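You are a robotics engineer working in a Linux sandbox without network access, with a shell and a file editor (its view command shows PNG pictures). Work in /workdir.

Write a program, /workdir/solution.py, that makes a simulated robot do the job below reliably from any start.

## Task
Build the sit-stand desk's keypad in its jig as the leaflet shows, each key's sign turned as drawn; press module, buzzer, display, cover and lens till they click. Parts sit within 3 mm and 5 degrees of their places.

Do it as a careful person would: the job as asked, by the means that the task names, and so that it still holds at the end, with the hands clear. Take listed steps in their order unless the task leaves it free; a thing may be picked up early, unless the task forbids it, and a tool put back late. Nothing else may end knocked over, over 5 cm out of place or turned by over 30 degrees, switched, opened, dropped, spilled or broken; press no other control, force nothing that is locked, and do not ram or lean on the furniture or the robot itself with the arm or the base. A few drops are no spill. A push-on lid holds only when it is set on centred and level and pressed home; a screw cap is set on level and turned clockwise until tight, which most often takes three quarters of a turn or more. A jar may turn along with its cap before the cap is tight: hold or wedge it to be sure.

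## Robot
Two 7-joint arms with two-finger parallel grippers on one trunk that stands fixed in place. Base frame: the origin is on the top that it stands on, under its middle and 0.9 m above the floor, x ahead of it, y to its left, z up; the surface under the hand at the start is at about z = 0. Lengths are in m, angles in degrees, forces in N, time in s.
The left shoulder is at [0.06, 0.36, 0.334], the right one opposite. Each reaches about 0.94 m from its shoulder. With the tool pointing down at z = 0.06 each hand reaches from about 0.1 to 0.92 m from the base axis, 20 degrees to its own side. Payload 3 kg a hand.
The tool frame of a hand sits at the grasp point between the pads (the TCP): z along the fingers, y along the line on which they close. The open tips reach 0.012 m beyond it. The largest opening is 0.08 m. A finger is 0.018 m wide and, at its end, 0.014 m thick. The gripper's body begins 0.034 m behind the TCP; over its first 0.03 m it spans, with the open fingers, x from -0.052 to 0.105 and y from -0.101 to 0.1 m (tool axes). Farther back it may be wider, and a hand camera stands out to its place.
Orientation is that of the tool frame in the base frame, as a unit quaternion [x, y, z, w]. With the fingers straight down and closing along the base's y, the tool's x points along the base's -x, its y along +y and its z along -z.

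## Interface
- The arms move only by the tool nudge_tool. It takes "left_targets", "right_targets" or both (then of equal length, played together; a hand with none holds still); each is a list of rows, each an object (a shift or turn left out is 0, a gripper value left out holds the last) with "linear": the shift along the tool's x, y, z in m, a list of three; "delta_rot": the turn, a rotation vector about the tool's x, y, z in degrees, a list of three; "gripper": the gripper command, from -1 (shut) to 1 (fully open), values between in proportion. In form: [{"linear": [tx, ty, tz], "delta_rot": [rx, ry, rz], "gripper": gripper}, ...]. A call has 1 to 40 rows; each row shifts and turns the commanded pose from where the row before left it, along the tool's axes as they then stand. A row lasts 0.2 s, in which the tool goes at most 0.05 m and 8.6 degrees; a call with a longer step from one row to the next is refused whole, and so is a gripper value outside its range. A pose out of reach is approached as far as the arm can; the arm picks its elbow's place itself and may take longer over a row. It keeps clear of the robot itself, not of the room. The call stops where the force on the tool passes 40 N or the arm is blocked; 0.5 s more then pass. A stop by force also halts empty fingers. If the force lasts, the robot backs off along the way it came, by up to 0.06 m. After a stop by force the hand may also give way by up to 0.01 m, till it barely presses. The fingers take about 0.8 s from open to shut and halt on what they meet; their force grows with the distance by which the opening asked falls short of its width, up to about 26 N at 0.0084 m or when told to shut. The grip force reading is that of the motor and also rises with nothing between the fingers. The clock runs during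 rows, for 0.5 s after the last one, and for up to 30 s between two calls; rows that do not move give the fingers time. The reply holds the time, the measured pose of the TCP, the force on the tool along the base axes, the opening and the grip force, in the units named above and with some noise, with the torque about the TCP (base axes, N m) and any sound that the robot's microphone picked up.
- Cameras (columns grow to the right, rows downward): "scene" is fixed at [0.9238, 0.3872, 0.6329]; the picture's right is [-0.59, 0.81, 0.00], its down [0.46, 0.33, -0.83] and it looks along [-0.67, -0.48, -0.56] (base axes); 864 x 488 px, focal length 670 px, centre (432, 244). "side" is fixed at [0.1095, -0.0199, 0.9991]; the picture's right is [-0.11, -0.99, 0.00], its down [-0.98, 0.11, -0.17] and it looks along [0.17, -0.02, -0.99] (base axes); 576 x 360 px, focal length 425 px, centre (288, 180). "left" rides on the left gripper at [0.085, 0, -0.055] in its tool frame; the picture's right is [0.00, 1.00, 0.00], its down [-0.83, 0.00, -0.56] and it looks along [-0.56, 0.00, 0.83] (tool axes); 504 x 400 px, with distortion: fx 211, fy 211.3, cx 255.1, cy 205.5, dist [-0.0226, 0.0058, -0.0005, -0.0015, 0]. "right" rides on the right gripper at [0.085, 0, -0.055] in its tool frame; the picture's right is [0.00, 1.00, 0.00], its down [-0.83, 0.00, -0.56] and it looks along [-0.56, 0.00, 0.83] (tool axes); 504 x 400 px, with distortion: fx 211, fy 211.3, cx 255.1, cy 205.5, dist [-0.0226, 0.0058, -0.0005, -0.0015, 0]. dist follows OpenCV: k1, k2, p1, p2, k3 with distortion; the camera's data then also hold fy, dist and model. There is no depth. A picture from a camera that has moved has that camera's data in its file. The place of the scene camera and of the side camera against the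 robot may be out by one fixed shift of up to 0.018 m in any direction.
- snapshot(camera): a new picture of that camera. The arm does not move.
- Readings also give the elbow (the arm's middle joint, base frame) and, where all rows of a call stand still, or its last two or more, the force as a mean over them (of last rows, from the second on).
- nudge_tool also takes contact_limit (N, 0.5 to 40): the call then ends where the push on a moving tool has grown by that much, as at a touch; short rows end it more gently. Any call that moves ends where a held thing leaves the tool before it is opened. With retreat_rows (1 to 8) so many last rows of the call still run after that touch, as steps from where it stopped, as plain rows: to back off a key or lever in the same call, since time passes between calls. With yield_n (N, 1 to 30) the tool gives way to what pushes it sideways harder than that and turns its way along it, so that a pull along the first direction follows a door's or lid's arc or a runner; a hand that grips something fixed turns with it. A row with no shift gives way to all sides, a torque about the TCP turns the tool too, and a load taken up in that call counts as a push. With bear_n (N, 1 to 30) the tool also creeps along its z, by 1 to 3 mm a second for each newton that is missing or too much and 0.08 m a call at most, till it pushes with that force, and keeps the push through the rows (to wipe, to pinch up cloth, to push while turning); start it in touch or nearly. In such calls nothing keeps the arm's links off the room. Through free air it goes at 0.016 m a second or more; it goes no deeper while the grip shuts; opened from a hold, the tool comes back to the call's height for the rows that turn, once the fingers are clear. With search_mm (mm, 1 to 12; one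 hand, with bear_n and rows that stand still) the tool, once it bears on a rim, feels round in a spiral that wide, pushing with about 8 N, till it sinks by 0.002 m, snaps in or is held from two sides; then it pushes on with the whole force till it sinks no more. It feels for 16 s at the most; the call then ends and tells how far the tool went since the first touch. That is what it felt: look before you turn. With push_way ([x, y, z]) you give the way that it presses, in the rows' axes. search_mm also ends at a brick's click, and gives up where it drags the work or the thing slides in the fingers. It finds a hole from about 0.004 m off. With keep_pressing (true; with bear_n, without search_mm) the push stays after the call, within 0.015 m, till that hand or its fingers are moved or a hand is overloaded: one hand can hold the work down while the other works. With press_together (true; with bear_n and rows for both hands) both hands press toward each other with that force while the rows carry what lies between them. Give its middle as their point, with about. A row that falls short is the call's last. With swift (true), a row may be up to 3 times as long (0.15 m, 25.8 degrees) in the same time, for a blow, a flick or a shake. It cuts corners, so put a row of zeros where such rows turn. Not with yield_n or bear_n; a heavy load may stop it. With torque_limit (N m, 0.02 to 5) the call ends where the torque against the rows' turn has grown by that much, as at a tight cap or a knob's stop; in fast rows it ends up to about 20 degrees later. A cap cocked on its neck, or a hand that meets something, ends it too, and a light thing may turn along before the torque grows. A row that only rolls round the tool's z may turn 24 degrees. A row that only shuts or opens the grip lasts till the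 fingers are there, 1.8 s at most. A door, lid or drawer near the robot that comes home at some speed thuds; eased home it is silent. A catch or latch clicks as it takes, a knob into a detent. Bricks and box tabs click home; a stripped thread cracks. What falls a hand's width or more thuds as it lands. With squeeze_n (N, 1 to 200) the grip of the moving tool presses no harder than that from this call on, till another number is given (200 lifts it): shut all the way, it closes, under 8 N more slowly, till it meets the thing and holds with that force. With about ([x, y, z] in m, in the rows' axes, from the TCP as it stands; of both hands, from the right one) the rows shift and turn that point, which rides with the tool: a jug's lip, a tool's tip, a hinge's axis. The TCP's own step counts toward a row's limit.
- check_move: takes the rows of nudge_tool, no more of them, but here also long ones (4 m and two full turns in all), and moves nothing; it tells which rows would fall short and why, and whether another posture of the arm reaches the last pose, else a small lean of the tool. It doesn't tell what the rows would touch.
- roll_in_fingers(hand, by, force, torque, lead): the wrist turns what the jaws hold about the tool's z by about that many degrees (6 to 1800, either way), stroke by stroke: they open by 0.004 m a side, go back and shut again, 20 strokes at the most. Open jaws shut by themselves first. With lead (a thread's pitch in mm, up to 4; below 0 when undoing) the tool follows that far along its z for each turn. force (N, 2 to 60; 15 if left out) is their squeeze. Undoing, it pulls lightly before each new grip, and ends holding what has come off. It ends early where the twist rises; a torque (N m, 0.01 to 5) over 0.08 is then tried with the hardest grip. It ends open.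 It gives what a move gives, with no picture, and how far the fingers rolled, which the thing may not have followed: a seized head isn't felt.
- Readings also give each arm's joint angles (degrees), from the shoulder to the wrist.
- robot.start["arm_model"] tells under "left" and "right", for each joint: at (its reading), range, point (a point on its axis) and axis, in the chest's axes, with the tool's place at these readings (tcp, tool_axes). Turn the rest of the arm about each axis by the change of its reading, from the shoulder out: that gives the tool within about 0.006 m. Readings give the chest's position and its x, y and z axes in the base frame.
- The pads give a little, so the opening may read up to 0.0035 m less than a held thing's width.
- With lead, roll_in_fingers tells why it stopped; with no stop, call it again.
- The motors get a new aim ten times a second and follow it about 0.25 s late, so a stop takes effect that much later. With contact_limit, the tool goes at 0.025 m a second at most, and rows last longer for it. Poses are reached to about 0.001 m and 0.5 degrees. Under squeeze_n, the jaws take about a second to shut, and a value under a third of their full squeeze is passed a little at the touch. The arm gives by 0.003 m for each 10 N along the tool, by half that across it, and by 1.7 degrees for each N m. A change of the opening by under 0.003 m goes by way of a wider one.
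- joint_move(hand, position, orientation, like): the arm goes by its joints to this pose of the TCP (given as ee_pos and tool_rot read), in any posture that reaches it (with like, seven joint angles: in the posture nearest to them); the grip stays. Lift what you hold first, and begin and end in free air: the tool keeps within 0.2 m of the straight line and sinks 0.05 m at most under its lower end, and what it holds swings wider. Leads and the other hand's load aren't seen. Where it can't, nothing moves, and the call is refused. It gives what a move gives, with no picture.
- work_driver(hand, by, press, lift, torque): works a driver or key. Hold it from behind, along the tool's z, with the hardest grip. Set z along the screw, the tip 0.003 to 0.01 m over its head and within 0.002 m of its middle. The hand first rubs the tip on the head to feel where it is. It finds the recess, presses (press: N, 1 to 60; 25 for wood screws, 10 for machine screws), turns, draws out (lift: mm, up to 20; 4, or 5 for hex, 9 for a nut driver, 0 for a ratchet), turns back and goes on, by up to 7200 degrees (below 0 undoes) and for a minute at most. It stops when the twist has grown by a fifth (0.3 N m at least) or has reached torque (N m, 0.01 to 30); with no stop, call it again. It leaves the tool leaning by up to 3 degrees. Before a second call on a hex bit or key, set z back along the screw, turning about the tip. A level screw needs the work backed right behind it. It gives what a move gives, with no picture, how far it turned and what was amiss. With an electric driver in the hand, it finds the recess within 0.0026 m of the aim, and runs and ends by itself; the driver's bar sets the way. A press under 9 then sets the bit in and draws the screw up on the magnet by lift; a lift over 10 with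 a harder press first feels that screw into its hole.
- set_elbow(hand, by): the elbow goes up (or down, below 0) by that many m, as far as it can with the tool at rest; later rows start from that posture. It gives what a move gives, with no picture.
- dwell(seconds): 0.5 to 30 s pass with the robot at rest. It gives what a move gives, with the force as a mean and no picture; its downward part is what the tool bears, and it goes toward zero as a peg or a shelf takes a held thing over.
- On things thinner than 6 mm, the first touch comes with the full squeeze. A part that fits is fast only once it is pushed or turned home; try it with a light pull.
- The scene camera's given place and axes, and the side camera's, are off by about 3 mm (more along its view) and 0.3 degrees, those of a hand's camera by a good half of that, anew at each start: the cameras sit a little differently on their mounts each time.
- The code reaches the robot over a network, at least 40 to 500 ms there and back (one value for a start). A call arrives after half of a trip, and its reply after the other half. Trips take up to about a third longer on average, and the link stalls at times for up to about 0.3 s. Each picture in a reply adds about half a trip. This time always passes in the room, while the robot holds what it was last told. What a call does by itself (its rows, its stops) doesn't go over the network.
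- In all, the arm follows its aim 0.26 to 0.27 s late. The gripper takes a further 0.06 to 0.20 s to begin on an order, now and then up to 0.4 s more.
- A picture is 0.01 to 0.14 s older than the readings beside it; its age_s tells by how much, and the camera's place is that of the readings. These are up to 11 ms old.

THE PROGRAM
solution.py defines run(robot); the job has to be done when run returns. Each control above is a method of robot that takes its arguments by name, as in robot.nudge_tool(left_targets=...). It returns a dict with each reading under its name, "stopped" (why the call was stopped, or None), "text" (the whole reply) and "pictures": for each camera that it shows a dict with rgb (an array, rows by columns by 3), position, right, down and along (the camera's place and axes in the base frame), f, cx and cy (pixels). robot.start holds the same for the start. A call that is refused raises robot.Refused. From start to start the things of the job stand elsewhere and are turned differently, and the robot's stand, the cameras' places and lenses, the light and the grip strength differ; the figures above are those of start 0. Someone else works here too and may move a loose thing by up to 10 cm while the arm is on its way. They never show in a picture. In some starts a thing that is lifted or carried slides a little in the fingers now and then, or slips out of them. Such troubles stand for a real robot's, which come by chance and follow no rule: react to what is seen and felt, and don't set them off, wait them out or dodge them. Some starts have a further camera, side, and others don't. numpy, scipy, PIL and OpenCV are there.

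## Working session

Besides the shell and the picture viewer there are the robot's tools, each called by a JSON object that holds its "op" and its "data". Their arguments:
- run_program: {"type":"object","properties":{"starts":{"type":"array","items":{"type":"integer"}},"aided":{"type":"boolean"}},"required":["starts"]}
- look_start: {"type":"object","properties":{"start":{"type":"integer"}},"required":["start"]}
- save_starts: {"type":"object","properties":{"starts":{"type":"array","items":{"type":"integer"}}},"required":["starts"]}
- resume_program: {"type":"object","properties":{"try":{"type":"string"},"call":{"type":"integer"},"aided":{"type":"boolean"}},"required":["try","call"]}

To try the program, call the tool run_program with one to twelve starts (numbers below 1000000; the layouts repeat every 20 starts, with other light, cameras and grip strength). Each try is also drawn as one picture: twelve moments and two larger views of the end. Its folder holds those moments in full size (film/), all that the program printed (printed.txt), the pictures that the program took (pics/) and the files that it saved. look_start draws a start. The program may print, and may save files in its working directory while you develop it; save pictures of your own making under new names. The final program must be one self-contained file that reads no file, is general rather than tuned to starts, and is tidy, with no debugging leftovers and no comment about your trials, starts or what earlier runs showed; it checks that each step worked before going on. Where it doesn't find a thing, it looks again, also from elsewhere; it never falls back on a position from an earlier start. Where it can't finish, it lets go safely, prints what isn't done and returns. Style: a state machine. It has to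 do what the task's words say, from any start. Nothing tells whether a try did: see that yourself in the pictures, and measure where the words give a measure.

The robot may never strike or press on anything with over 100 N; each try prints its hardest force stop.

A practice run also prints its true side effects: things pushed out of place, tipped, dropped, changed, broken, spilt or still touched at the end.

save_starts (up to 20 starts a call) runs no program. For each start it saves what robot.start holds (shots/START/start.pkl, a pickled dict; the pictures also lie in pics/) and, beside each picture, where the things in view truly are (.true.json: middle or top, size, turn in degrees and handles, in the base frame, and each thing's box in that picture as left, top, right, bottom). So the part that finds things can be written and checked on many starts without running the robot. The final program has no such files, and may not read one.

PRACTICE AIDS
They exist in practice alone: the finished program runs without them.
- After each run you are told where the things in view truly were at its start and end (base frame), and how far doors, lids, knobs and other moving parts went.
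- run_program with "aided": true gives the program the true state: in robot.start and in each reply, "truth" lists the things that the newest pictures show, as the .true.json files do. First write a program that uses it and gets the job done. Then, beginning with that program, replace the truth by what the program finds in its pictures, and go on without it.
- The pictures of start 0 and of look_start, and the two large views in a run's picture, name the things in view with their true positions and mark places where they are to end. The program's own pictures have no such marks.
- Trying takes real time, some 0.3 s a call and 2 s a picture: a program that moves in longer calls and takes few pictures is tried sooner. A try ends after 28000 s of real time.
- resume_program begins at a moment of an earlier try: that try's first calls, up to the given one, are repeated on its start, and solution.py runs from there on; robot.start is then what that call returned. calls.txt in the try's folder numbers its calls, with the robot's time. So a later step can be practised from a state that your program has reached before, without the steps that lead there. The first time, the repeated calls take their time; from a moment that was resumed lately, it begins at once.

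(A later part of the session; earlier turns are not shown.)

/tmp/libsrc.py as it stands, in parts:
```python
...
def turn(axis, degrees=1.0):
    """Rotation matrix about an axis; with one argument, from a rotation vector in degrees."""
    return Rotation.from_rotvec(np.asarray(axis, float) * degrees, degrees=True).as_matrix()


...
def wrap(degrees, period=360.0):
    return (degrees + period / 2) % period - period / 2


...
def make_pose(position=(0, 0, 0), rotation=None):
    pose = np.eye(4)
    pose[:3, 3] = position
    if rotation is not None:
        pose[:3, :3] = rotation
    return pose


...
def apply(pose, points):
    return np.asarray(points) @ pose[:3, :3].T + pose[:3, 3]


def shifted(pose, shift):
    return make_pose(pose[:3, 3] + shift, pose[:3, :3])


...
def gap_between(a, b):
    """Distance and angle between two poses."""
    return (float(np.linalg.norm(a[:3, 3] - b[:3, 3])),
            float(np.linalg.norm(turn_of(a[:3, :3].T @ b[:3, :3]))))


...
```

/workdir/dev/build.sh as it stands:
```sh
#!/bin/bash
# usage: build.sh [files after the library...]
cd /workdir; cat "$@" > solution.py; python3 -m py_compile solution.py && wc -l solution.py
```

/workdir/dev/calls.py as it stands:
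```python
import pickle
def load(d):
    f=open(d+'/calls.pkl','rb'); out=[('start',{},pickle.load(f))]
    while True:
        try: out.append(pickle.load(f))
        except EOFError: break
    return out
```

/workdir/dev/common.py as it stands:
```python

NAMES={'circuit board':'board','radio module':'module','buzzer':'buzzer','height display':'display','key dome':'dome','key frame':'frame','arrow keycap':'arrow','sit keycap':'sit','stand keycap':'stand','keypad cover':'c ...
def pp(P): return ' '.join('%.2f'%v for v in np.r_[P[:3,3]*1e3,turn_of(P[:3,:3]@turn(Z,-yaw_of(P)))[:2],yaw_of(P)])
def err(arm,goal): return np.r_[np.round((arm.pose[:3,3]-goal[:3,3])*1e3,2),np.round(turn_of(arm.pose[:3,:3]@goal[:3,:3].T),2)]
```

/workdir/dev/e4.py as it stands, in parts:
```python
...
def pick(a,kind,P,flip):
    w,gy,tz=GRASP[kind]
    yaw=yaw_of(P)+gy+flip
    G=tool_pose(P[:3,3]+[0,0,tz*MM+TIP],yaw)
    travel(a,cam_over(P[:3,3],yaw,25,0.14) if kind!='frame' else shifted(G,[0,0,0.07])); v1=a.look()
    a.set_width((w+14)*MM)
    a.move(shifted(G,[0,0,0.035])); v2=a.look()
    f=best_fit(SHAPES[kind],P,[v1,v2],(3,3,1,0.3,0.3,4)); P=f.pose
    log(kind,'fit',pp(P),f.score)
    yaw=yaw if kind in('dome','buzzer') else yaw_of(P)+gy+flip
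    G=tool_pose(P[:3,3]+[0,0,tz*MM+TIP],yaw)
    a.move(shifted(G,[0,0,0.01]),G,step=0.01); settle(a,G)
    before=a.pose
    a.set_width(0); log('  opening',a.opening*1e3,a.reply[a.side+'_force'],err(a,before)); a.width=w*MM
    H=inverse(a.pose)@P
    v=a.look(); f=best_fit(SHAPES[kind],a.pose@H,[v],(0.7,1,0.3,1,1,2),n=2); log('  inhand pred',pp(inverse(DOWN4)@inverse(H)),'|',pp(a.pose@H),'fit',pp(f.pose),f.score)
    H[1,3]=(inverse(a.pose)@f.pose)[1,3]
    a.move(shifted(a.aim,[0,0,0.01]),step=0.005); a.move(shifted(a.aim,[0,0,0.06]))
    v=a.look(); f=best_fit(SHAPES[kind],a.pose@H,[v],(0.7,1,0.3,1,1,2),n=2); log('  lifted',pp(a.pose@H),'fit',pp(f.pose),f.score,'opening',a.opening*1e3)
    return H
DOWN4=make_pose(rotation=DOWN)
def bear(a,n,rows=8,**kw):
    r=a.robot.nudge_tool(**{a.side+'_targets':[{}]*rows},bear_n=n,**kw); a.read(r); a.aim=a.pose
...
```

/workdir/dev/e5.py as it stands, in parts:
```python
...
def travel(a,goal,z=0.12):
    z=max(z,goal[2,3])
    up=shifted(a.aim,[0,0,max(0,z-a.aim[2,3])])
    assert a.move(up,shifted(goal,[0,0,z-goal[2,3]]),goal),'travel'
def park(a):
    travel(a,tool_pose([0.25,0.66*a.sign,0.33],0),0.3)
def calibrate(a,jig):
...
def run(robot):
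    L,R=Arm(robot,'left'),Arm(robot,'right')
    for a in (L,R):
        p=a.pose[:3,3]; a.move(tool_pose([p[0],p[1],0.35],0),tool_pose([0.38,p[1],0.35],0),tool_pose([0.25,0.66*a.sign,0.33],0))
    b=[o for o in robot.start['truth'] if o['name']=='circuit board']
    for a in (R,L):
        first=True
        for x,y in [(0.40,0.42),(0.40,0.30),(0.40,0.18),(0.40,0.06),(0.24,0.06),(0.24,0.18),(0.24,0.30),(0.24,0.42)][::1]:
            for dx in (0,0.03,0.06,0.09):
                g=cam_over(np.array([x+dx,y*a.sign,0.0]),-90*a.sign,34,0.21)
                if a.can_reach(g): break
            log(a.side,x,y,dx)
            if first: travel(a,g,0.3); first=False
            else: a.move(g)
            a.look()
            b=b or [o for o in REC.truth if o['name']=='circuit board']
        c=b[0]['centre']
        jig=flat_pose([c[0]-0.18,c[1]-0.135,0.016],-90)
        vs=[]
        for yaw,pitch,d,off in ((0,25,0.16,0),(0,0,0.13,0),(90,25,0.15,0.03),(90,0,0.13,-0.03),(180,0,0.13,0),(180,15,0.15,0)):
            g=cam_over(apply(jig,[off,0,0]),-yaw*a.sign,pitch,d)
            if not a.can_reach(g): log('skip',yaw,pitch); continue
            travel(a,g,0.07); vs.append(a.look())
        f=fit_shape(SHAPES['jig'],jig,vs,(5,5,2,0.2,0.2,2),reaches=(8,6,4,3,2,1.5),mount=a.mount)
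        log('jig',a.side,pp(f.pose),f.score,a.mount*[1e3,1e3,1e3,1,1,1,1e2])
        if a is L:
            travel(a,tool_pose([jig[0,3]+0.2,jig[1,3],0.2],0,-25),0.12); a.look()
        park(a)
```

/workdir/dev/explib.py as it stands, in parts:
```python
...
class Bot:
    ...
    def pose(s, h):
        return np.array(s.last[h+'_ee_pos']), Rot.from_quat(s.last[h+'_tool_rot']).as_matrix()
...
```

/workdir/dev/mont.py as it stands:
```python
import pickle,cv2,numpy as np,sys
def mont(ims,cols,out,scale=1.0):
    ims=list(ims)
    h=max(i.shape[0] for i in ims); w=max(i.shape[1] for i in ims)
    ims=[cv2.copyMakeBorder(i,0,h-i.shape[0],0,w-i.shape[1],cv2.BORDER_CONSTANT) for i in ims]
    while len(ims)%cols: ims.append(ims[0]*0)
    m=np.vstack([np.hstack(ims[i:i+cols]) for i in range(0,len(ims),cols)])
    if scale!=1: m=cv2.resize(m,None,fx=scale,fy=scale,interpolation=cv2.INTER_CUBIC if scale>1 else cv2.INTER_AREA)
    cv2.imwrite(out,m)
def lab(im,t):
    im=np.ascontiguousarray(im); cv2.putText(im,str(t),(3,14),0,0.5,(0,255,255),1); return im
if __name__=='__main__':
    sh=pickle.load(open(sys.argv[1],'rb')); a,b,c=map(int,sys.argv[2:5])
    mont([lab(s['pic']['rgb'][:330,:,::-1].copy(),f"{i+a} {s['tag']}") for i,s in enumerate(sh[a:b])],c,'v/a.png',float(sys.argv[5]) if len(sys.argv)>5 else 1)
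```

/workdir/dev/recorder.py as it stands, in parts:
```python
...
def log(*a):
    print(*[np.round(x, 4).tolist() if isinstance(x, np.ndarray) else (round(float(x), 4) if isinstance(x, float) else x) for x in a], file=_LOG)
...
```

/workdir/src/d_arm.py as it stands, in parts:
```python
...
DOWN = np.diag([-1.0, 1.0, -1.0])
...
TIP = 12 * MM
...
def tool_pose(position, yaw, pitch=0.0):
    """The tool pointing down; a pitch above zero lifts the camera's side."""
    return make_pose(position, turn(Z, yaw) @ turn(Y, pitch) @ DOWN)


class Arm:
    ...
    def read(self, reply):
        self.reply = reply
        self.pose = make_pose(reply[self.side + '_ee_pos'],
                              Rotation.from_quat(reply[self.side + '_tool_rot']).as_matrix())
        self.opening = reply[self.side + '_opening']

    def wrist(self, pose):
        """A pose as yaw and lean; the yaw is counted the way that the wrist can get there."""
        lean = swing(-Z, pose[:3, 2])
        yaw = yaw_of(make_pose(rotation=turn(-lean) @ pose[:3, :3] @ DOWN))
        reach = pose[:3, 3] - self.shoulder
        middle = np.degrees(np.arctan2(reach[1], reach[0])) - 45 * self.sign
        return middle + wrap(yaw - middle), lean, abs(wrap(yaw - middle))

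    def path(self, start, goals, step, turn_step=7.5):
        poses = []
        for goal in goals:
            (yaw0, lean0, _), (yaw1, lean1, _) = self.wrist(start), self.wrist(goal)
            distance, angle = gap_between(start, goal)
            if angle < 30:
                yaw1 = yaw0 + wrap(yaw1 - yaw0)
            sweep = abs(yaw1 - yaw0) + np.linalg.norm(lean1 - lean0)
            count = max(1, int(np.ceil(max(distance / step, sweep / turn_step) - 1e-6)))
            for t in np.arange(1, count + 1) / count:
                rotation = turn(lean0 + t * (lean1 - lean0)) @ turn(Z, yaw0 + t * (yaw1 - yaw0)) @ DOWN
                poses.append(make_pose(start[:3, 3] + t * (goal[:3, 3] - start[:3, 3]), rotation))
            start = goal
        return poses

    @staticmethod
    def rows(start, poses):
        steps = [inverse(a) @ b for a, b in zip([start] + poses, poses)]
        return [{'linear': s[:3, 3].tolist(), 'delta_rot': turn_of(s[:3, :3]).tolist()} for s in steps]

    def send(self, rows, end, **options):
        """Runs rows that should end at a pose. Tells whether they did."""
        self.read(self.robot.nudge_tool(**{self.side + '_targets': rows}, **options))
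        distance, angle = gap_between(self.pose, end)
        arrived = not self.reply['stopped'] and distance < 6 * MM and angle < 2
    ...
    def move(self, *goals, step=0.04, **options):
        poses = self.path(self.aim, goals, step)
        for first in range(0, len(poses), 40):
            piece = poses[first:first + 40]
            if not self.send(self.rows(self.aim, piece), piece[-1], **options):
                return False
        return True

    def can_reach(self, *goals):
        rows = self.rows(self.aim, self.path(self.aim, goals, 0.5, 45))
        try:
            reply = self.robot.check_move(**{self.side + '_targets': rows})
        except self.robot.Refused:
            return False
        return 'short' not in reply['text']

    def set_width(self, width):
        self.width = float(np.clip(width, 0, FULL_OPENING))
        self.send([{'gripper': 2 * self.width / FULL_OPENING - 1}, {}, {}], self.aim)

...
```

View /workdir/v/a.png

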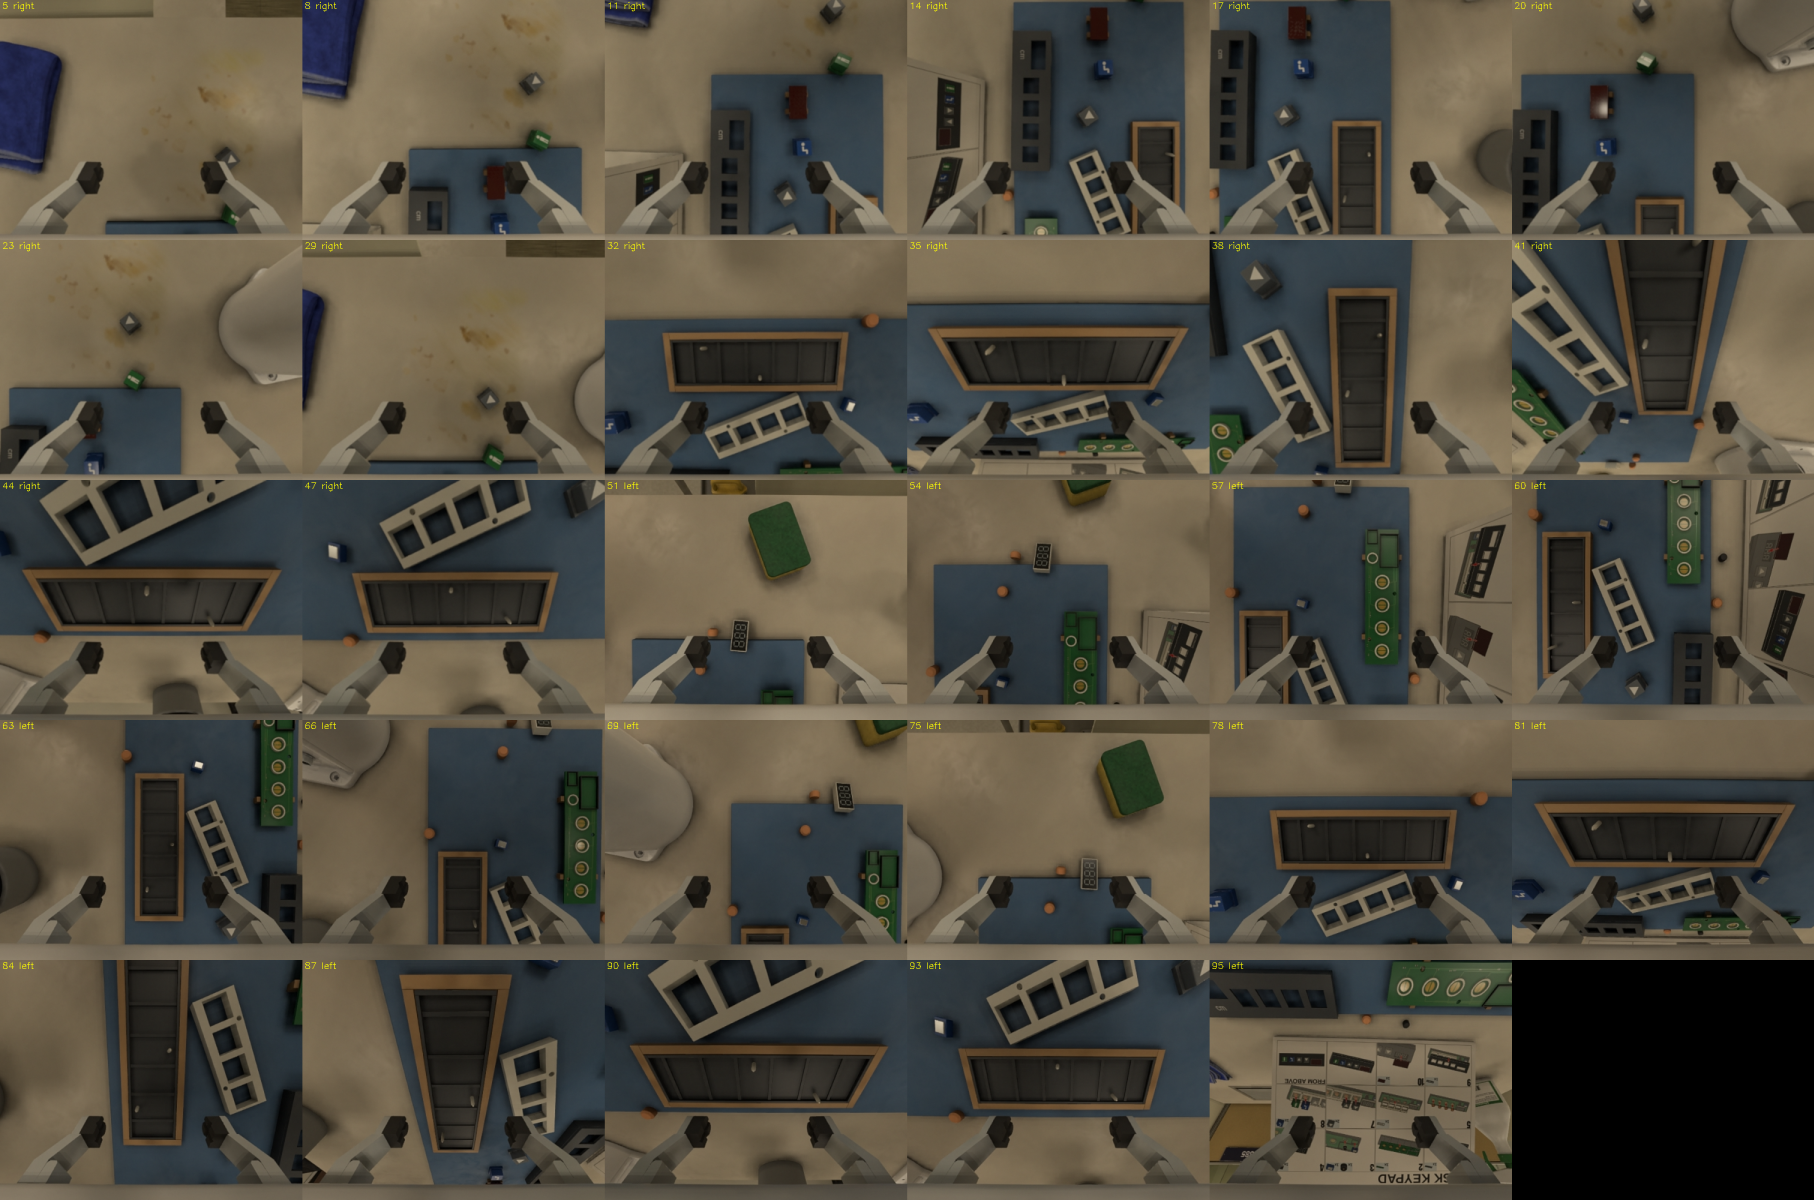

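```bash
cd /workdir && python3 - <<'EOF'
s=open('src/d_arm.py').read()
old=s[s.index("    def path(self"):s.index("    @staticmethod\n    def rows")]
new='''    def course(self, start, goal):
        """Points from start to goal: a straight line, bent where it comes near the arm's own base."""
        points = np.linspace(start, goal, 41) - self.shoulder
        radii = np.hypot(points[:, 0], points[:, 1])
        points[:, :2] *= np.maximum(1, min(0.33, radii[0], radii[-1]) / radii)[:, None]
        return points + self.shoulder

    def path(self, start, goals, step, turn_step=7.5):
        poses = []
        for goal in goals:
            (yaw0, lean0, _), (yaw1, lean1, _) = self.wrist(start), self.wrist(goal)
            if gap_between(start, goal)[1] < 30:
                yaw1 = yaw0 + wrap(yaw1 - yaw0)
            course = self.course(start[:3, 3], goal[:3, 3])
            length = 40 * np.linalg.norm(np.diff(course, axis=0), axis=1).max()
            sweep = abs(yaw1 - yaw0) + np.linalg.norm(lean1 - lean0)
            count = max(1, int(np.ceil(max(length / step, sweep / turn_step) - 1e-6)))
            for t in np.arange(1, count + 1) / count:
                rotation = turn(lean0 + t * (lean1 - lean0)) @ turn(Z, yaw0 + t * (yaw1 - yaw0)) @ DOWN
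                poses.append(make_pose([np.interp(40 * t, np.arange(41), c) for c in course.T], rotation))
            start = goal
        return poses

'''
s=s.replace(old,new).replace("self.path(self.aim, goals, 0.5, 45)","self.path(self.aim, goals, 0.1, 45)")
open('src/d_arm.py','w').write(s)
s=open('dev/e5.py').read()
s=s.replace("tool_pose([0.25,0.66*a.sign,0.33],0),0.3)","tool_pose([0.30,0.62*a.sign,0.2],0),0.15)").replace("tool_pose([0.25,0.66*a.sign,0.33],0))","tool_pose([0.30,0.62*a.sign,0.2],0))")
s=s.replace("[(0.40,0.42),(0.40,0.30),(0.40,0.18),(0.40,0.06),(0.24,0.06),(0.24,0.18),(0.24,0.30),(0.24,0.42)]","[(0.33,0.38),(0.41,0.30),(0.41,0.19),(0.41,0.08),(0.41,-0.03),(0.23,-0.03),(0.23,0.08),(0.23,0.19),(0.25,0.29)]")
s=s.replace("travel(a,g,0.3); first","travel(a,g,0.2); first")
s=s.replace("            log(a.side,x,y,dx)\n","            if dx: log(a.side,x,y,dx)\n")
s=s.replace("(0,25,0.16,0),(0,0,0.13,0),(90,25,0.15,0.03),(90,0,0.13,-0.03),(180,0,0.13,0),(180,15,0.15,0)","(0,30,0.16,0),(0,-10,0.15,0),(180,0,0.13,0),(90,30,0.16,0.0),(90,0,0.13,-0.03)")
s=s.replace("        if a is L:\n","""        a.set_width(0)
        T=tool_pose(apply(f.pose,[-0.05,0.023,TIP]),-90*a.sign)
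        a.move(shifted(T,[0,0,0.03]),shifted(T,[0,0,0.005])); a.move(shifted(T,[0,0,-0.004]),step=0.001,contact_limit=2)
        e1=err(a,T)[2]; f1=a.reply[a.side+'_force'][2]
        r=robot.nudge_tool(**{a.side+'_targets':[{}]*6},bear_n=3); a.read(r); a.aim=a.pose
        log('touch',e1,f1,err(a,T)[2],a.reply[a.side+'_mean force'],a.pose[2,3]-TIP)
        a.move(shifted(T,[0,0,0.05])); a.set_width(0.08)
        if a is L:
""").replace("tool_pose([jig[0,3]+0.2,jig[1,3],0.2],0,-25)","tool_pose([jig[0,3]+0.24,jig[1,3],0.17],0,-15)")
open('dev/e5.py','w').write(s)
EOF
dev/build.sh src/[a-d]_*.py dev/common.py dev/e5.py dev/recorder.py
```

```text
620 solution.py
```

{"op": "run_program", "data": {"starts": [22,24,25,27,29,33,34,37], "aided": true}}

```text
start 22: the program ran to its end; ended at 123 s after 104 calls; force stops 0; side effects: none; picture: runs/012_start22/film.png
truly, at the start (base frame, m): circuit board middle [0.38, 0.235, 0.019], turned -90.0 degrees; key dome middle [0.333, 0.448, 0.005], turned 134.0 degrees; key dome middle [0.45, 0.312, 0.005], turned -81.0 degrees; key dome middle [0.149, 0.058, 0.013], turned -95.0 degrees; key dome middle [0.224, 0.349, 0.013], turned -51.0 degrees; key frame middle [0.312, 0.146, 0.013], turned -88.0 degrees; arrow keycap middle [0.433, 0.092, 0.014], turned -77.0 degrees; arrow keycap middle [0.203, -0.136, 0.016], turned -179.0 degrees; sit keycap middle [0.244, -0.158, 0.016], turned 94.0 degrees; stand keycap middle [0.302, -0.054, 0.016], turned -180.0 degrees; radio module middle [0.271, 0.401, 0.013], turned 32.0 degrees; buzzer middle [0.292, 0.285, 0.013], turned 61.0 degrees; height display middle [0.313, 0.337, 0.013], turned 129.0 degrees; keypad cover middle [0.376, -0.137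, 0.015], turned -82.0 degrees; display lens middle [0.29, -0.162, 0.019], turned -90.0 degrees; sponge middle [0.38, 0.56, 0.016]
truly, at the end (base frame, m): circuit board middle [0.38, 0.235, 0.019], turned -90.0 degrees; key dome middle [0.333, 0.448, 0.005], turned 134.0 degrees; key dome middle [0.45, 0.312, 0.005], turned -81.0 degrees; key dome middle [0.149, 0.058, 0.013], turned -95.0 degrees; key dome middle [0.224, 0.349, 0.013], turned -51.0 degrees; key frame middle [0.312, 0.146, 0.013], turned -88.0 degrees; arrow keycap middle [0.433, 0.092, 0.014], turned -77.0 degrees; arrow keycap middle [0.203, -0.136, 0.016], turned -179.0 degrees; sit keycap middle [0.244, -0.158, 0.016], turned 94.0 degrees; stand keycap middle [0.302, -0.054, 0.016], turned -180.0 degrees; radio module middle [0.271, 0.401, 0.013], turned 32.0 degrees; buzzer middle [0.292, 0.285, 0.013], turned 61.0 degrees; height display middle [0.313, 0.337, 0.013], turned 129.0 degrees; keypad cover middle [0.376, -0.137, 0.015], turned -82.0 degrees; display lens middle [0.29, -0.162, 0.019], turned -90.0 degrees; sponge middle [0.38, 0.56, 0.016]

start 24: the program ran to its end; ended at 177 s after 104 calls; force stops 0; side effects: none; picture: runs/012_start24/film.png
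truly, at the start (base frame, m): circuit board middle [0.43, 0.185, 0.019], turned -90.0 degrees; key dome middle [0.485, 0.055, 0.005], turned 66.0 degrees; key dome middle [0.328, 0.373, 0.008], turned 175.0 degrees; key dome middle [0.311, 0.316, 0.013], turned 12.0 degrees; key dome middle [0.199, 0.191, 0.013], turned 62.0 degrees; key frame middle [0.339, 0.051, 0.013], turned 113.0 degrees; arrow keycap middle [0.277, -0.365, 0.008], turned -51.0 degrees; arrow keycap middle [0.358, -0.072, 0.016], turned -56.0 degrees; sit keycap middle [0.332, -0.144, 0.016], turned -178.0 degrees; stand keycap middle [0.27, -0.274, 0.013], turned -121.0 degrees; radio module middle [0.309, 0.175, 0.013], turned -16.0 degrees; buzzer middle [0.494, 0.127, 0.005], turned -168.0 degrees; height display middle [0.372, 0.369, 0.011], turned -94.0 degrees; keypad cover middle [0.443, -0.096, 0.015], turned 89.0 degrees; display lens middle [0.34, -0.212, 0.019], turned -90.0 degrees; spray bottle trigger middle [0.742, 0.386, 0.225], turned to -0.0 degrees (shut 0.0, open 20.0)
truly, at the end (base frame, m): circuit board middle [0.43, 0.185, 0.019], turned -90.0 degrees; key dome middle [0.485, 0.055, 0.005], turned 66.0 degrees; key dome middle [0.328, 0.373, 0.008], turned 175.0 degrees; key dome middle [0.311, 0.316, 0.013], turned 12.0 degrees; key dome middle [0.199, 0.191, 0.013], turned 62.0 degrees; key frame middle [0.339, 0.051, 0.013], turned 113.0 degrees; arrow keycap middle [0.277, -0.365, 0.008], turned -51.0 degrees; arrow keycap middle [0.358, -0.072, 0.016], turned -56.0 degrees; sit keycap middle [0.332, -0.144, 0.016], turned -178.0 degrees; stand keycap middle [0.27, -0.274, 0.013], turned -121.0 degrees; radio module middle [0.309, 0.175, 0.013], turned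 -16.0 degrees; buzzer middle [0.494, 0.127, 0.005], turned -168.0 degrees; height display middle [0.372, 0.369, 0.011], turned -94.0 degrees; keypad cover middle [0.443, -0.096, 0.015], turned 89.0 degrees; display lens middle [0.34, -0.212, 0.019], turned -90.0 degrees; sponge middle [0.43, 0.51, 0.016]
truly, parts that move: spray bottle trigger turns from 0 (shut) to 20 (open) degrees: -0 at the start, -0 to -0 on the way, -0 at the end

start 25: the program ran to its end; ended at 122 s after 104 calls; force stops 0; side effects: none; picture: runs/012_start25/film.png
truly, at the start (base frame, m): circuit board middle [0.43, 0.185, 0.019], turned -90.0 degrees; key dome middle [0.204, 0.194, 0.013], turned 24.0 degrees; key dome middle [0.389, 0.358, 0.013], turned 143.0 degrees; key dome middle [0.334, 0.373, 0.008], turned 176.0 degrees; key dome middle [0.487, 0.233, 0.005], turned -4.0 degrees; key frame middle [0.342, 0.106, 0.013], turned -72.0 degrees; arrow keycap middle [0.344, -0.034, 0.016], turned -127.0 degrees; arrow keycap middle [0.276, -0.185, 0.016], turned 10.0 degrees; sit keycap middle [0.222, -0.268, 0.014], turned 72.0 degrees; stand keycap middle [0.305, -0.308, 0.008], turned -161.0 degrees; radio module middle [0.488, 0.201, 0.005], turned 59.0 degrees; buzzer middle [0.34, 0.24, 0.013], turned 48.0 degrees; height display middle [0.4, 0.315, 0.013], turned -175.0 degrees; keypad cover middle [0.44, -0.148, 0.015], turned -100.0 degrees; display lens middle [0.34, -0.212, 0.019], turned -90.0 degrees; keypad leaflet middle [0.635, 0.093, 0.133], turned -94.0 degrees
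truly, at the end (base frame, m): circuit board middle [0.43, 0.185, 0.019], turned -90.0 degrees; key dome middle [0.204, 0.194, 0.013], turned 24.0 degrees; key dome middle [0.389, 0.358, 0.013], turned 143.0 degrees; key dome middle [0.334, 0.373, 0.008], turned 176.0 degrees; key dome middle [0.487, 0.233, 0.005], turned -4.0 degrees; key frame middle [0.342, 0.106, 0.013], turned -72.0 degrees; arrow keycap middle [0.344, -0.034, 0.016], turned -127.0 degrees; arrow keycap middle [0.276, -0.185, 0.016], turned 10.0 degrees; sit keycap middle [0.222, -0.268, 0.014], turned 72.0 degrees; stand keycap middle [0.305, -0.308, 0.008], turned -161.0 degrees; radio module middle [0.488, 0.201, 0.005], turned 59.0 degrees; height display middle [0.4, 0.315, 0.013], turned -175.0 degrees; keypad cover middle [0.44, -0.148, 0.015], turned -100.0 degrees; display lens middle [0.34, -0.212, 0.019], turned -90.0 degrees; blue microfibre cloth middle [0.609, -0.45, 0.009]

start 27: the program ran to its end; ended at 141 s after 104 calls; force stops 0; side effects: none; picture: runs/012_start27/film.png
truly, at the start (base frame, m): circuit board middle [0.43, 0.185, 0.019], turned -90.0 degrees; key dome middle [0.3, 0.326, 0.013], turned -1.0 degrees; key dome middle [0.23, 0.3, 0.013], turned 38.0 degrees; key dome middle [0.335, -0.039, 0.013], turned -34.0 degrees; key dome middle [0.186, 0.233, 0.008], turned 90.0 degrees; key frame middle [0.354, 0.171, 0.013], turned -90.0 degrees; arrow keycap middle [0.252, -0.312, 0.008], turned 136.0 degrees; arrow keycap middle [0.216, -0.266, 0.015], turned 161.0 degrees; sit keycap middle [0.26, -0.195, 0.016], turned 103.0 degrees; stand keycap middle [0.365, -0.123, 0.016], turned -40.0 degrees; radio module middle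 [0.267, 0.351, 0.013], turned 152.0 degrees; buzzer middle [0.355, 0.293, 0.013], turned 46.0 degrees; height display middle [0.339, 0.378, 0.009], turned 19.0 degrees; keypad cover middle [0.43, -0.085, 0.015], turned -90.0 degrees; display lens middle [0.34, -0.212, 0.019], turned -90.0 degrees; spray bottle trigger middle [0.707, 0.34, 0.225], turned to -0.0 degrees (shut 0.0, open 20.0)
truly, at the end (base frame, m): circuit board middle [0.43, 0.185, 0.019], turned -90.0 degrees; key dome middle [0.3, 0.326, 0.013], turned -1.0 degrees; key dome middle [0.23, 0.3, 0.013], turned 38.0 degrees; key dome middle [0.335, -0.039, 0.013], turned -34.0 degrees; key dome middle [0.186, 0.233, 0.008], turned 90.0 degrees; key frame middle [0.354, 0.171, 0.013], turned -90.0 degrees; arrow keycap middle [0.252, -0.312, 0.008], turned 136.0 degrees; arrow keycap middle [0.216, -0.266, 0.015], turned 161.0 degrees; sit keycap middle [0.26, -0.195, 0.016], turned 103.0 degrees; stand keycap middle [0.365, -0.123, 0.016], turned -40.0 degrees; radio module middle [0.267, 0.351, 0.013], turned 152.0 degrees; buzzer middle [0.355, 0.293, 0.013], turned 45.0 degrees; height display middle [0.339, 0.378, 0.009], turned 19.0 degrees; keypad cover middle [0.43, -0.085, 0.015], turned -90.0 degrees; display lens middle [0.34, -0.212, 0.019], turned -90.0 degrees; sponge middle [0.43, 0.51, 0.016]
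truly, parts that move: spray bottle trigger turns from 0 (shut) to 20 (open) degrees: -0 at the start, -0 to -0 on the way, -0 at the end

start 29: the program ran to its end; ended at 16 s after 5 calls; force stops 0; side effects: none; picture: runs/012_start29/film.png
truly, at the start (base frame, m): circuit board middle [0.43, 0.185, 0.019], turned -90.0 degrees; key dome middle [0.255, 0.424, 0.005], turned 177.0 degrees; key dome middle [0.236, 0.326, 0.013], turned 95.0 degrees; key dome middle [0.263, 0.245, 0.013], turned -157.0 degrees; key dome middle [0.316, 0.213, 0.013], turned 83.0 degrees; key frame middle [0.34, 0.085, 0.013], turned -90.0 degrees; arrow keycap middle [0.26, -0.368, 0.008], turned 107.0 degrees; arrow keycap middle [0.234, -0.236, 0.016], turned 12.0 degrees; sit keycap middle [0.315, -0.026, 0.016], turned 101.0 degrees; stand keycap middle [0.28, -0.211, 0.016], turned 26.0 degrees; radio module middle [0.391, 0.322, 0.013], turned -148.0 degrees; buzzer middle [0.502, 0.267, 0.005], turned 118.0 degrees; height display middle [0.339, 0.353, 0.013], turned -133.0 degrees; keypad cover middle [0.43, -0.085, 0.015], turned -90.0 degrees; display lens middle [0.34, -0.212, 0.019], turned -90.0 degrees; spray bottle trigger middle [0.693, 0.392, 0.225], turned to -0.0 degrees (shut 0.0, open 20.0)
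truly, at the end (base frame, m): circuit board middle [0.43, 0.185, 0.019], turned -90.0 degrees; key dome middle [0.255, 0.424, 0.005], turned 177.0 degrees; key dome middle [0.236, 0.326, 0.013], turned 95.0 degrees; key dome middle [0.263, 0.245, 0.013], turned -157.0 degrees; key dome middle [0.316, 0.213, 0.013], turned 83.0 degrees; key frame middle [0.34, 0.085, 0.013], turned -90.0 degrees; arrow keycap middle [0.26, -0.368, 0.008], turned 107.0 degrees; arrow keycap middle [0.234, -0.236, 0.016], turned 12.0 degrees; sit keycap middle [0.315, -0.026, 0.016], turned 101.0 degrees; stand keycap middle [0.28, -0.211, 0.016], turned 26.0 degrees; radio module middle [0.391, 0.322, 0.013], turned -148.0 degrees; buzzer middle [0.502, 0.267, 0.005], turned 118.0 degrees; height display middle [0.339, 0.353, 0.013], turned -133.0 degrees; keypad cover middle [0.43, -0.085, 0.015], turned -90.0 degrees; display lens middle [0.34, -0.212, 0.019], turned -90.0 degrees; sponge middle [0.43, 0.51, 0.016]
truly, parts that move: spray bottle trigger turns from 0 (shut) to 20 (open) degrees: -0 at the start, -0 to -0 on the way, -0 at the end
Traceback (most recent call last):
  File "solution.py", line 617, in run
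    _run(rec)
    ~~~~^^^^^
  File "solution.py", line 567, in run
    if first: travel(a,g,0.2); first=False
              ~~~~~~^^^^^^^^^
  File "solution.py", line 542, in travel
    assert a.move(up,shifted(goal,[0,0,z-goal[2,3]]),goal),'travel'
           ~~~~~~^^^^^^^^^^^^^^^^^^^^^^^^^^^^^^^^^^^^^^^^^
AssertionError: travel

start 33: the program ran to its end; ended at 118 s after 97 calls; force stops 0; side effects: none; picture: runs/012_start33/film.png
truly, at the start (base frame, m): circuit board middle [0.38, 0.285, 0.019], turned -90.0 degrees; key dome middle [0.122, 0.063, 0.005], turned -59.0 degrees; key dome middle [0.17, 0.444, 0.013], turned 48.0 degrees; key dome middle [0.12, 0.113, 0.005], turned -105.0 degrees; key dome middle [0.182, 0.351, 0.013], turned -90.0 degrees; key frame middle [0.29, 0.185, 0.013], turned -90.0 degrees; arrow keycap middle [0.375, 0.156, 0.016], turned -84.0 degrees; arrow keycap middle [0.244, -0.129, 0.016], turned 54.0 degrees; sit keycap middle [0.206, 0.004, 0.016], turned 116.0 degrees; stand keycap middle [0.191, -0.096, 0.016], turned -15.0 degrees; radio module middle [0.156, 0.299, 0.013], turned -146.0 degrees; buzzer middle [0.225, 0.354, 0.013], turned -75.0 degrees; height display middle [0.301, 0.453, 0.013], turned 128.0 degrees; keypad cover middle [0.38, 0.015, 0.015], turned -90.0 degrees; display lens middle [0.29, -0.112, 0.019], turned -90.0 degrees; keypad leaflet middle [0.583, 0.145, 0.133], turned -101.0 degrees
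truly, at the end (base frame, m): circuit board middle [0.38, 0.285, 0.019], turned -90.0 degrees; key dome middle [0.122, 0.063, 0.005], turned -59.0 degrees; key dome middle [0.17, 0.444, 0.013], turned 48.0 degrees; key dome middle [0.12, 0.113, 0.005], turned -105.0 degrees; key dome middle [0.182, 0.351, 0.013], turned -90.0 degrees; key frame middle [0.29, 0.185, 0.013], turned -90.0 degrees; arrow keycap middle [0.375, 0.156, 0.016], turned -84.0 degrees; arrow keycap middle [0.244, -0.129, 0.016], turned 54.0 degrees; sit keycap middle [0.206, 0.004, 0.016], turned 116.0 degrees; stand keycap middle [0.191, -0.096, 0.016], turned -15.0 degrees; radio module middle [0.156, 0.299, 0.013], turned -146.0 degrees; height display middle [0.301, 0.453, 0.013], turned 128.0 degrees; keypad cover middle [0.38, 0.015, 0.015], turned -90.0 degrees; display lens middle [0.29, -0.112, 0.019], turned -90.0 degrees; keypad shell middle [0.2, 0.15, 0.017], turned -90.0 degrees; blue assembly board middle [0.285, 0.15, 0.008], turned -90.0 degrees
Traceback (most recent call last):
  File "solution.py", line 617, in run
    _run(rec)
    ~~~~^^^^^
  File "solution.py", line 588, in run
    travel(a,tool_pose([jig[0,3]+0.24,jig[1,3],0.17],0,-15),0.12); a.look()
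    ~~~~~~^^^^^^^^^^^^^^^^^^^^^^^^^^^^^^^^^^^^^^^^^^^^^^^^^^^^^^^
  File "solution.py", line 542, in travel
    assert a.move(up,shifted(goal,[0,0,z-goal[2,3]]),goal),'travel'
           ~~~~~~^^^^^^^^^^^^^^^^^^^^^^^^^^^^^^^^^^^^^^^^^
AssertionError: travel

start 34: the program ran to its end; ended at 136 s after 104 calls; force stops 0; side effects: none; picture: runs/012_start34/film.png
truly, at the start (base frame, m): circuit board middle [0.43, 0.185, 0.019], turned -90.0 degrees; key dome middle [0.258, 0.354, 0.013], turned -173.0 degrees; key dome middle [0.32, 0.267, 0.013], turned -135.0 degrees; key dome middle [0.318, 0.33, 0.013], turned -74.0 degrees; key dome middle [0.183, 0.196, 0.008], turned 86.0 degrees; key frame middle [0.34, 0.085, 0.013], turned -90.0 degrees; arrow keycap middle [0.311, -0.096, 0.016], turned -90.0 degrees; arrow keycap middle [0.204, -0.226, 0.016], turned -164.0 degrees; sit keycap middle [0.433, -0.22, 0.016], turned 8.0 degrees; stand keycap middle [0.335, -0.298, 0.008], turned -53.0 degrees; radio module middle [0.421, 0.336, 0.013], turned 165.0 degrees; buzzer middle [0.217, 0.293, 0.013], turned -19.0 degrees; height display middle [0.3, 0.417, 0.005], turned -21.0 degrees; keypad cover middle [0.43, -0.085, 0.015], turned -90.0 degrees; display lens middle [0.34, -0.212, 0.019], turned -90.0 degrees; keypad leaflet middle [0.618, 0.042, 0.133], turned -94.0 degrees
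truly, at the end (base frame, m): circuit board middle [0.43, 0.185, 0.019], turned -90.0 degrees; key dome middle [0.258, 0.354, 0.013], turned -173.0 degrees; key dome middle [0.32, 0.267, 0.013], turned -135.0 degrees; key dome middle [0.318, 0.33, 0.013], turned -74.0 degrees; key dome middle [0.183, 0.196, 0.008], turned 86.0 degrees; key frame middle [0.34, 0.085, 0.013], turned -90.0 degrees; arrow keycap middle [0.311, -0.096, 0.016], turned -90.0 degrees; arrow keycap middle [0.204, -0.226, 0.016], turned -164.0 degrees; sit keycap middle [0.433, -0.22, 0.016], turned 8.0 degrees; stand keycap middle [0.335, -0.298, 0.008], turned -53.0 degrees; radio module middle [0.421, 0.336, 0.013], turned 165.0 degrees; buzzer middle [0.217, 0.293, 0.013], turned -20.0 degrees; height display middle [0.3, 0.417, 0.005], turned -21.0 degrees; keypad cover middle [0.43, -0.085, 0.015], turned -90.0 degrees; display lens middle [0.34, -0.212, 0.019], turned -90.0 degrees; sponge middle [0.43, 0.51, 0.016]

start 37: the program ran to its end; ended at 120 s after 104 calls; force stops 0; side effects: none; picture: runs/012_start37/film.png
truly, at the start (base frame, m): circuit board middle [0.43, 0.085, 0.019], turned -90.0 degrees; key dome middle [0.183, 0.011, 0.008], turned -94.0 degrees; key dome middle [0.176, -0.112, 0.005], turned 49.0 degrees; key dome middle [0.195, 0.287, 0.005], turned 136.0 degrees; key dome middle [0.393, 0.258, 0.013], turned -63.0 degrees; key frame middle [0.34, -0.015, 0.013], turned -90.0 degrees; arrow keycap middle [0.305, -0.241, 0.016], turned 60.0 degrees; arrow keycap middle [0.21, -0.296, 0.016], turned -23.0 degrees; sit keycap middle [0.202, -0.347, 0.016], turned 16.0 degrees; stand keycap middle [0.219, -0.227, 0.016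], turned -123.0 degrees; radio module middle [0.485, -0.025, 0.005], turned -85.0 degrees; buzzer middle [0.201, 0.05, 0.013], turned -83.0 degrees; height display middle [0.205, 0.159, 0.013], turned -58.0 degrees; keypad cover middle [0.43, -0.185, 0.015], turned -90.0 degrees; display lens middle [0.34, -0.312, 0.019], turned -90.0 degrees; spray bottle trigger middle [0.667, 0.262, 0.225], turned to -0.0 degrees (shut 0.0, open 20.0)
truly, at the end (base frame, m): circuit board middle [0.43, 0.085, 0.019], turned -90.0 degrees; key dome middle [0.183, 0.011, 0.008], turned -94.0 degrees; key dome middle [0.176, -0.112, 0.005], turned 49.0 degrees; key dome middle [0.195, 0.287, 0.005], turned 136.0 degrees; key dome middle [0.393, 0.258, 0.013], turned -63.0 degrees; key frame middle [0.34, -0.015, 0.013], turned -90.0 degrees; arrow keycap middle [0.305, -0.241, 0.016], turned 60.0 degrees; arrow keycap middle [0.21, -0.296, 0.016], turned -23.0 degrees; sit keycap middle [0.202, -0.347, 0.016], turned 16.0 degrees; stand keycap middle [0.219, -0.227, 0.016], turned -123.0 degrees; radio module middle [0.485, -0.025, 0.005], turned -85.0 degrees; buzzer middle [0.201, 0.05, 0.013], turned -83.0 degrees; height display middle [0.205, 0.159, 0.013], turned -58.0 degrees; keypad cover middle [0.43, -0.185, 0.015], turned -90.0 degrees; display lens middle [0.34, -0.312, 0.019], turned -90.0 degrees; sponge middle [0.43, 0.41, 0.016]
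truly, parts that move: spray bottle trigger turns from 0 (shut) to 20 (open) degrees: -0 at the start, -0 to -0 on the way, -0 at the end
```

```bash
cd /workdir; for s in 22 24 25 27 29 33 34 37; do echo == $s; grep -v "^ *File\|^ *~\|^ *\^\|Traceback\|check_move\|_run\|assert\|travel" runs/012_start$s/log.txt | cut -c1-200; done; grep -h leaflet /tmp/all.txt | head -20
python3 - <<'EOF'
import sys; sys.path.insert(0,'dev')
from calls import load
from mont import *
ims=[]
for s in (22,24,25,27,34,37):
    c=load(f'runs/012_start{s}')
    p=[r['pictures'][kw['camera']] for n,kw,r in c if n=='snapshot'][-1]
    ims.append(lab(cv2.convertScaleAbs(p['rgb'][::-1,::-1,::-1][60:300].copy(),alpha=1.2),s))
mont(ims,2,'v/a.png',1.4)
c=load('runs/012_start29')
for n,kw,r in c:
    if 'left_ee_pos' in r: print(r['left_ee_pos'],r['right_ee_pos'],r['right_joint angles'])
EOF
```

```text
== 22
right 0.33 0.38 0.03
jig right 200.12 99.85 16.11 0.07 -0.08 -90.11 0.9276 [-0.7356, 0.6822, -0.4718, 0.0313, -0.1197, 0.1616, 0.0169]
   [48 nudge_tool t=51.9] stopped in row 6 (right hand): the force on the tool changed by as much as was asked; the commanded pose now lies on the row's line, as far along as the tool got
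touch 0.1 0.1 0.3 [-0.3, -1.04, 2.8] 0.0165
left 0.33 0.38 0.03
jig left 200.54 100.81 15.46 0.01 -0.06 -90.11 0.9244 [-1.0485, -0.4643, -1.8865, -0.2151, 0.0345, -0.1187, -0.0248]
   [98 nudge_tool t=109.0] stopped in row 6 (left hand): the force on the tool changed by as much as was asked; the commanded pose now lies on the row's line, as far along as the tool got
touch 0.81 1.0 0.71 [-0.34, 0.1, 3.05] 0.0162
real s 130 cpu s 1 calls 104
== 24
right 0.33 0.38 0.03
jig right 250.02 49.70 16.19 -0.02 0.17 -89.96 0.9504 [1.0858, -1.6887, 2.1682, 0.0416, -0.0409, 0.019, -0.0386]
   [48 nudge_tool t=78.1] stopped in row 5 (right hand): the force on the tool changed by as much as was asked; the commanded pose now lies on the row's line, as far along as the tool got
touch 0.1 0.3 0.0 [-0.52, -1.06, 3.38] 0.0161
left 0.33 0.38 0.03
jig left 249.25 50.76 15.79 -0.03 0.09 -89.99 0.9203 [-0.491, 1.9384, 1.3, -0.2124, -0.0671, -0.1027, -0.037]
   [98 nudge_tool t=160.4] stopped in row 7 (left hand): the force on the tool changed by as much as was asked; the commanded pose now lies on the row's line, as far along as the tool got
touch 0.27 0.9 0.17 [-0.12, 0.25, 2.82] 0.0159
real s 162 cpu s 1 calls 104
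== 25
right 0.33 0.38 0.03
jig right 250.16 49.68 15.55 0.01 -0.07 -89.68 0.932 [-0.002, 0.2457, -0.4677, -0.2323, 0.3192, -0.4307, 0.2497]
   [48 nudge_tool t=53.1] stopped in row 7 (right hand): the force on the tool changed by as much as was asked; the commanded pose now lies on the row's line, as far along as the tool got
touch 0.71 1.2 0.61 [-0.35, -0.89, 3.05] 0.0162
left 0.33 0.38 0.03
jig left 250.58 50.79 16.02 0.05 -0.01 -90.15 0.929 [-1.1167, 0.4677, -1.8552, 0.0596, -0.0538, 0.1496, 0.0162]
   [98 nudge_tool t=108.6] stopped in row 6 (left hand): the force on the tool changed by as much as was asked; the commanded pose now lies on the row's line, as far along as the tool got
touch 0.13 0.9 0.03 [-0.71, 1.35, 3.04] 0.0161
real s 130 cpu s 1 calls 104
== 27
right 0.33 0.38 0.03
jig right 250.24 49.86 16.15 -0.00 -0.10 -90.04 0.9357 [-0.7888, 1.1949, -2.3655, -0.1214, 0.0345, 0.0405, 0.0884]
   [48 nudge_tool t=62.9] stopped in row 7 (right hand): the force on the tool changed by as much as was asked; the commanded pose now lies on the row's line, as far along as the tool got
touch 0.11 0.1 0.01 [-0.64, 0.0, 3.05] 0.0162
left 0.33 0.38 0.03
jig left 249.91 50.98 15.83 -0.01 -0.07 -89.98 0.9287 [-1.0404, -0.7576, -2.3026, 0.0261, 0.146, -0.0779, -0.0523]
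   [98 nudge_tool t=126.8] stopped in row 7 (left hand): the force on the tool changed by as much as was asked; the commanded pose now lies on the row's line, as far along as the tool got
touch 0.55 1.4 0.35 [-0.51, -0.04, 3.18] 0.0162
real s 130 cpu s 1 calls 104
== 29
right 0.33 0.38 0.03

real s 11 cpu s 0 calls 5
== 33
right 0.33 0.38 0.03
jig right 199.82 149.62 16.42 -0.02 0.05 -89.90 0.9556 [-0.547, 1.2623, 1.105, -0.1637, -0.1263, -0.1609, 0.0502]
   [48 nudge_tool t=53.3] stopped in row 8 (right hand): the force on the tool changed by as much as was asked; the commanded pose now lies on the row's line, as far along as the tool got
touch -0.18 1.0 -0.28 [-0.27, -0.98, 2.86] 0.0161
left 0.33 0.38 0.03
skip 0 -10
skip 90 30
skip 90 0
jig left 200.81 150.52 15.36 -0.00 -0.12 -90.00 0.9775 [-1.6449, 0.5988, -1.1861, -0.2627, 0.018, 0.0188, 0.0423]
   [91 nudge_tool t=100.6] left hand out of reach, approached as far as the arm can: row 5 (row 5: joint 4 at its end (1 is at the shoulder); short by 0.006 m and 8.0 degrees)
   [93 nudge_tool t=112.2] stopped in row 12 (left hand): the force on the tool changed by as much as was asked; the commanded pose now lies on the row's line, as far along as the tool got
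touch 1.0 0.5 0.8 [-0.4, -0.32, 3.16] 0.0162
   [95 nudge_tool t=115.1] left hand out of reach, approached as far as the arm can: row 2 (row 2: joint 4 at its end (1 is at the shoulder); short by 0.023 m and 4.0 degrees)
   [97 nudge_tool t=118.0] left hand out of reach, approached as far as the arm can: row 1 (row 1: joint 4 at its end (1 is at the shoulder); short by 0.038 m and 0.0 degrees)

real s 116 cpu s 1 calls 97
== 34
right 0.33 0.38 0.03
jig right 250.64 50.29 16.43 -0.09 -0.05 -89.92 0.9336 [0.2598, 2.889, -3.7403, 0.0915, 0.1255, -0.0387, 0.0462]
   [48 nudge_tool t=59.2] stopped in row 8 (right hand): the force on the tool changed by as much as was asked; the commanded pose now lies on the row's line, as far along as the tool got
touch -0.17 0.5 -0.37 [-0.76, -0.84, 3.07] 0.016
left 0.33 0.38 0.03
jig left 249.03 50.30 15.66 -0.02 0.01 -89.84 0.9226 [-1.1692, 0.7771, 1.6636, -0.2147, 0.2016, -0.0684, 0.078]
   [98 nudge_tool t=121.2] stopped in row 7 (left hand): the force on the tool changed by as much as was asked; the commanded pose now lies on the row's line, as far along as the tool got
touch 0.46 0.3 0.26 [0.26, 0.76, 2.89] 0.0159
real s 139 cpu s 1 calls 104
== 37
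right 0.33 0.38 0.03
jig right 249.75 -50.68 16.16 -0.01 0.18 -90.22 0.9022 [-1.0478, -0.676, -0.3671, -0.0266, -0.0791, 0.204, -0.0027]
   [48 nudge_tool t=51.5] stopped in row 6 (right hand): the force on the tool changed by as much as was asked; the commanded pose now lies on the row's line, as far along as the tool got
touch 0.22 0.4 0.12 [-0.31, -0.58, 2.95] 0.0162
left 0.33 0.38 0.03
jig left 250.94 -49.36 15.91 -0.05 -0.02 -90.01 0.959 [0.3053, -1.0392, 1.471, 0.0248, 0.0987, -0.0752, 0.0413]
   [98 nudge_tool t=105.6] stopped in row 6 (left hand): the force on the tool changed by as much as was asked; the commanded pose now lies on the row's line, as far along as the tool got
touch 0.54 0.8 0.44 [-0.3, 0.27, 2.9] 0.0163
real s 119 cpu s 1 calls 104
     keypad leaflet [0.57, 0.054, 0.133] [0.42, 0.193, 0.265] -92.0 0 [0.0, 0.265]
     keypad leaflet [0.624, 0.075, 0.133] [0.42, 0.193, 0.265] -92.0 0 [0.0, 0.265]
     keypad leaflet [0.617, -0.023, 0.133] [0.42, 0.193, 0.265] -89.0 0 [0.0, 0.265]
     keypad leaflet [0.625, 0.008, 0.133] [0.42, 0.193, 0.265] -90.0 0 [0.0, 0.265]
[0.4871, 0.2587, 0.2674] [0.6571, -0.1884, 0.3129] [12.0, 13.6, 4.4, 103.6, -1.2, 62.8, 16.8]
[0.3004, 0.6198, 0.2013] [0.6571, -0.1883, 0.3129] [12.0, 13.6, 4.4, 103.7, -1.2, 62.8, 16.8]
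[0.3008, 0.6197, 0.2013] [0.2971, -0.6171, 0.2048] [-14.5, -26.9, -36.7, 162.4, -23.6, 42.2, -30.2]
[0.3007, 0.6197, 0.2013] [0.36, -0.342, 0.1112] [11.4, -5.1, 3.9, 164.5, -51.1, 43.4, -29.7]
```

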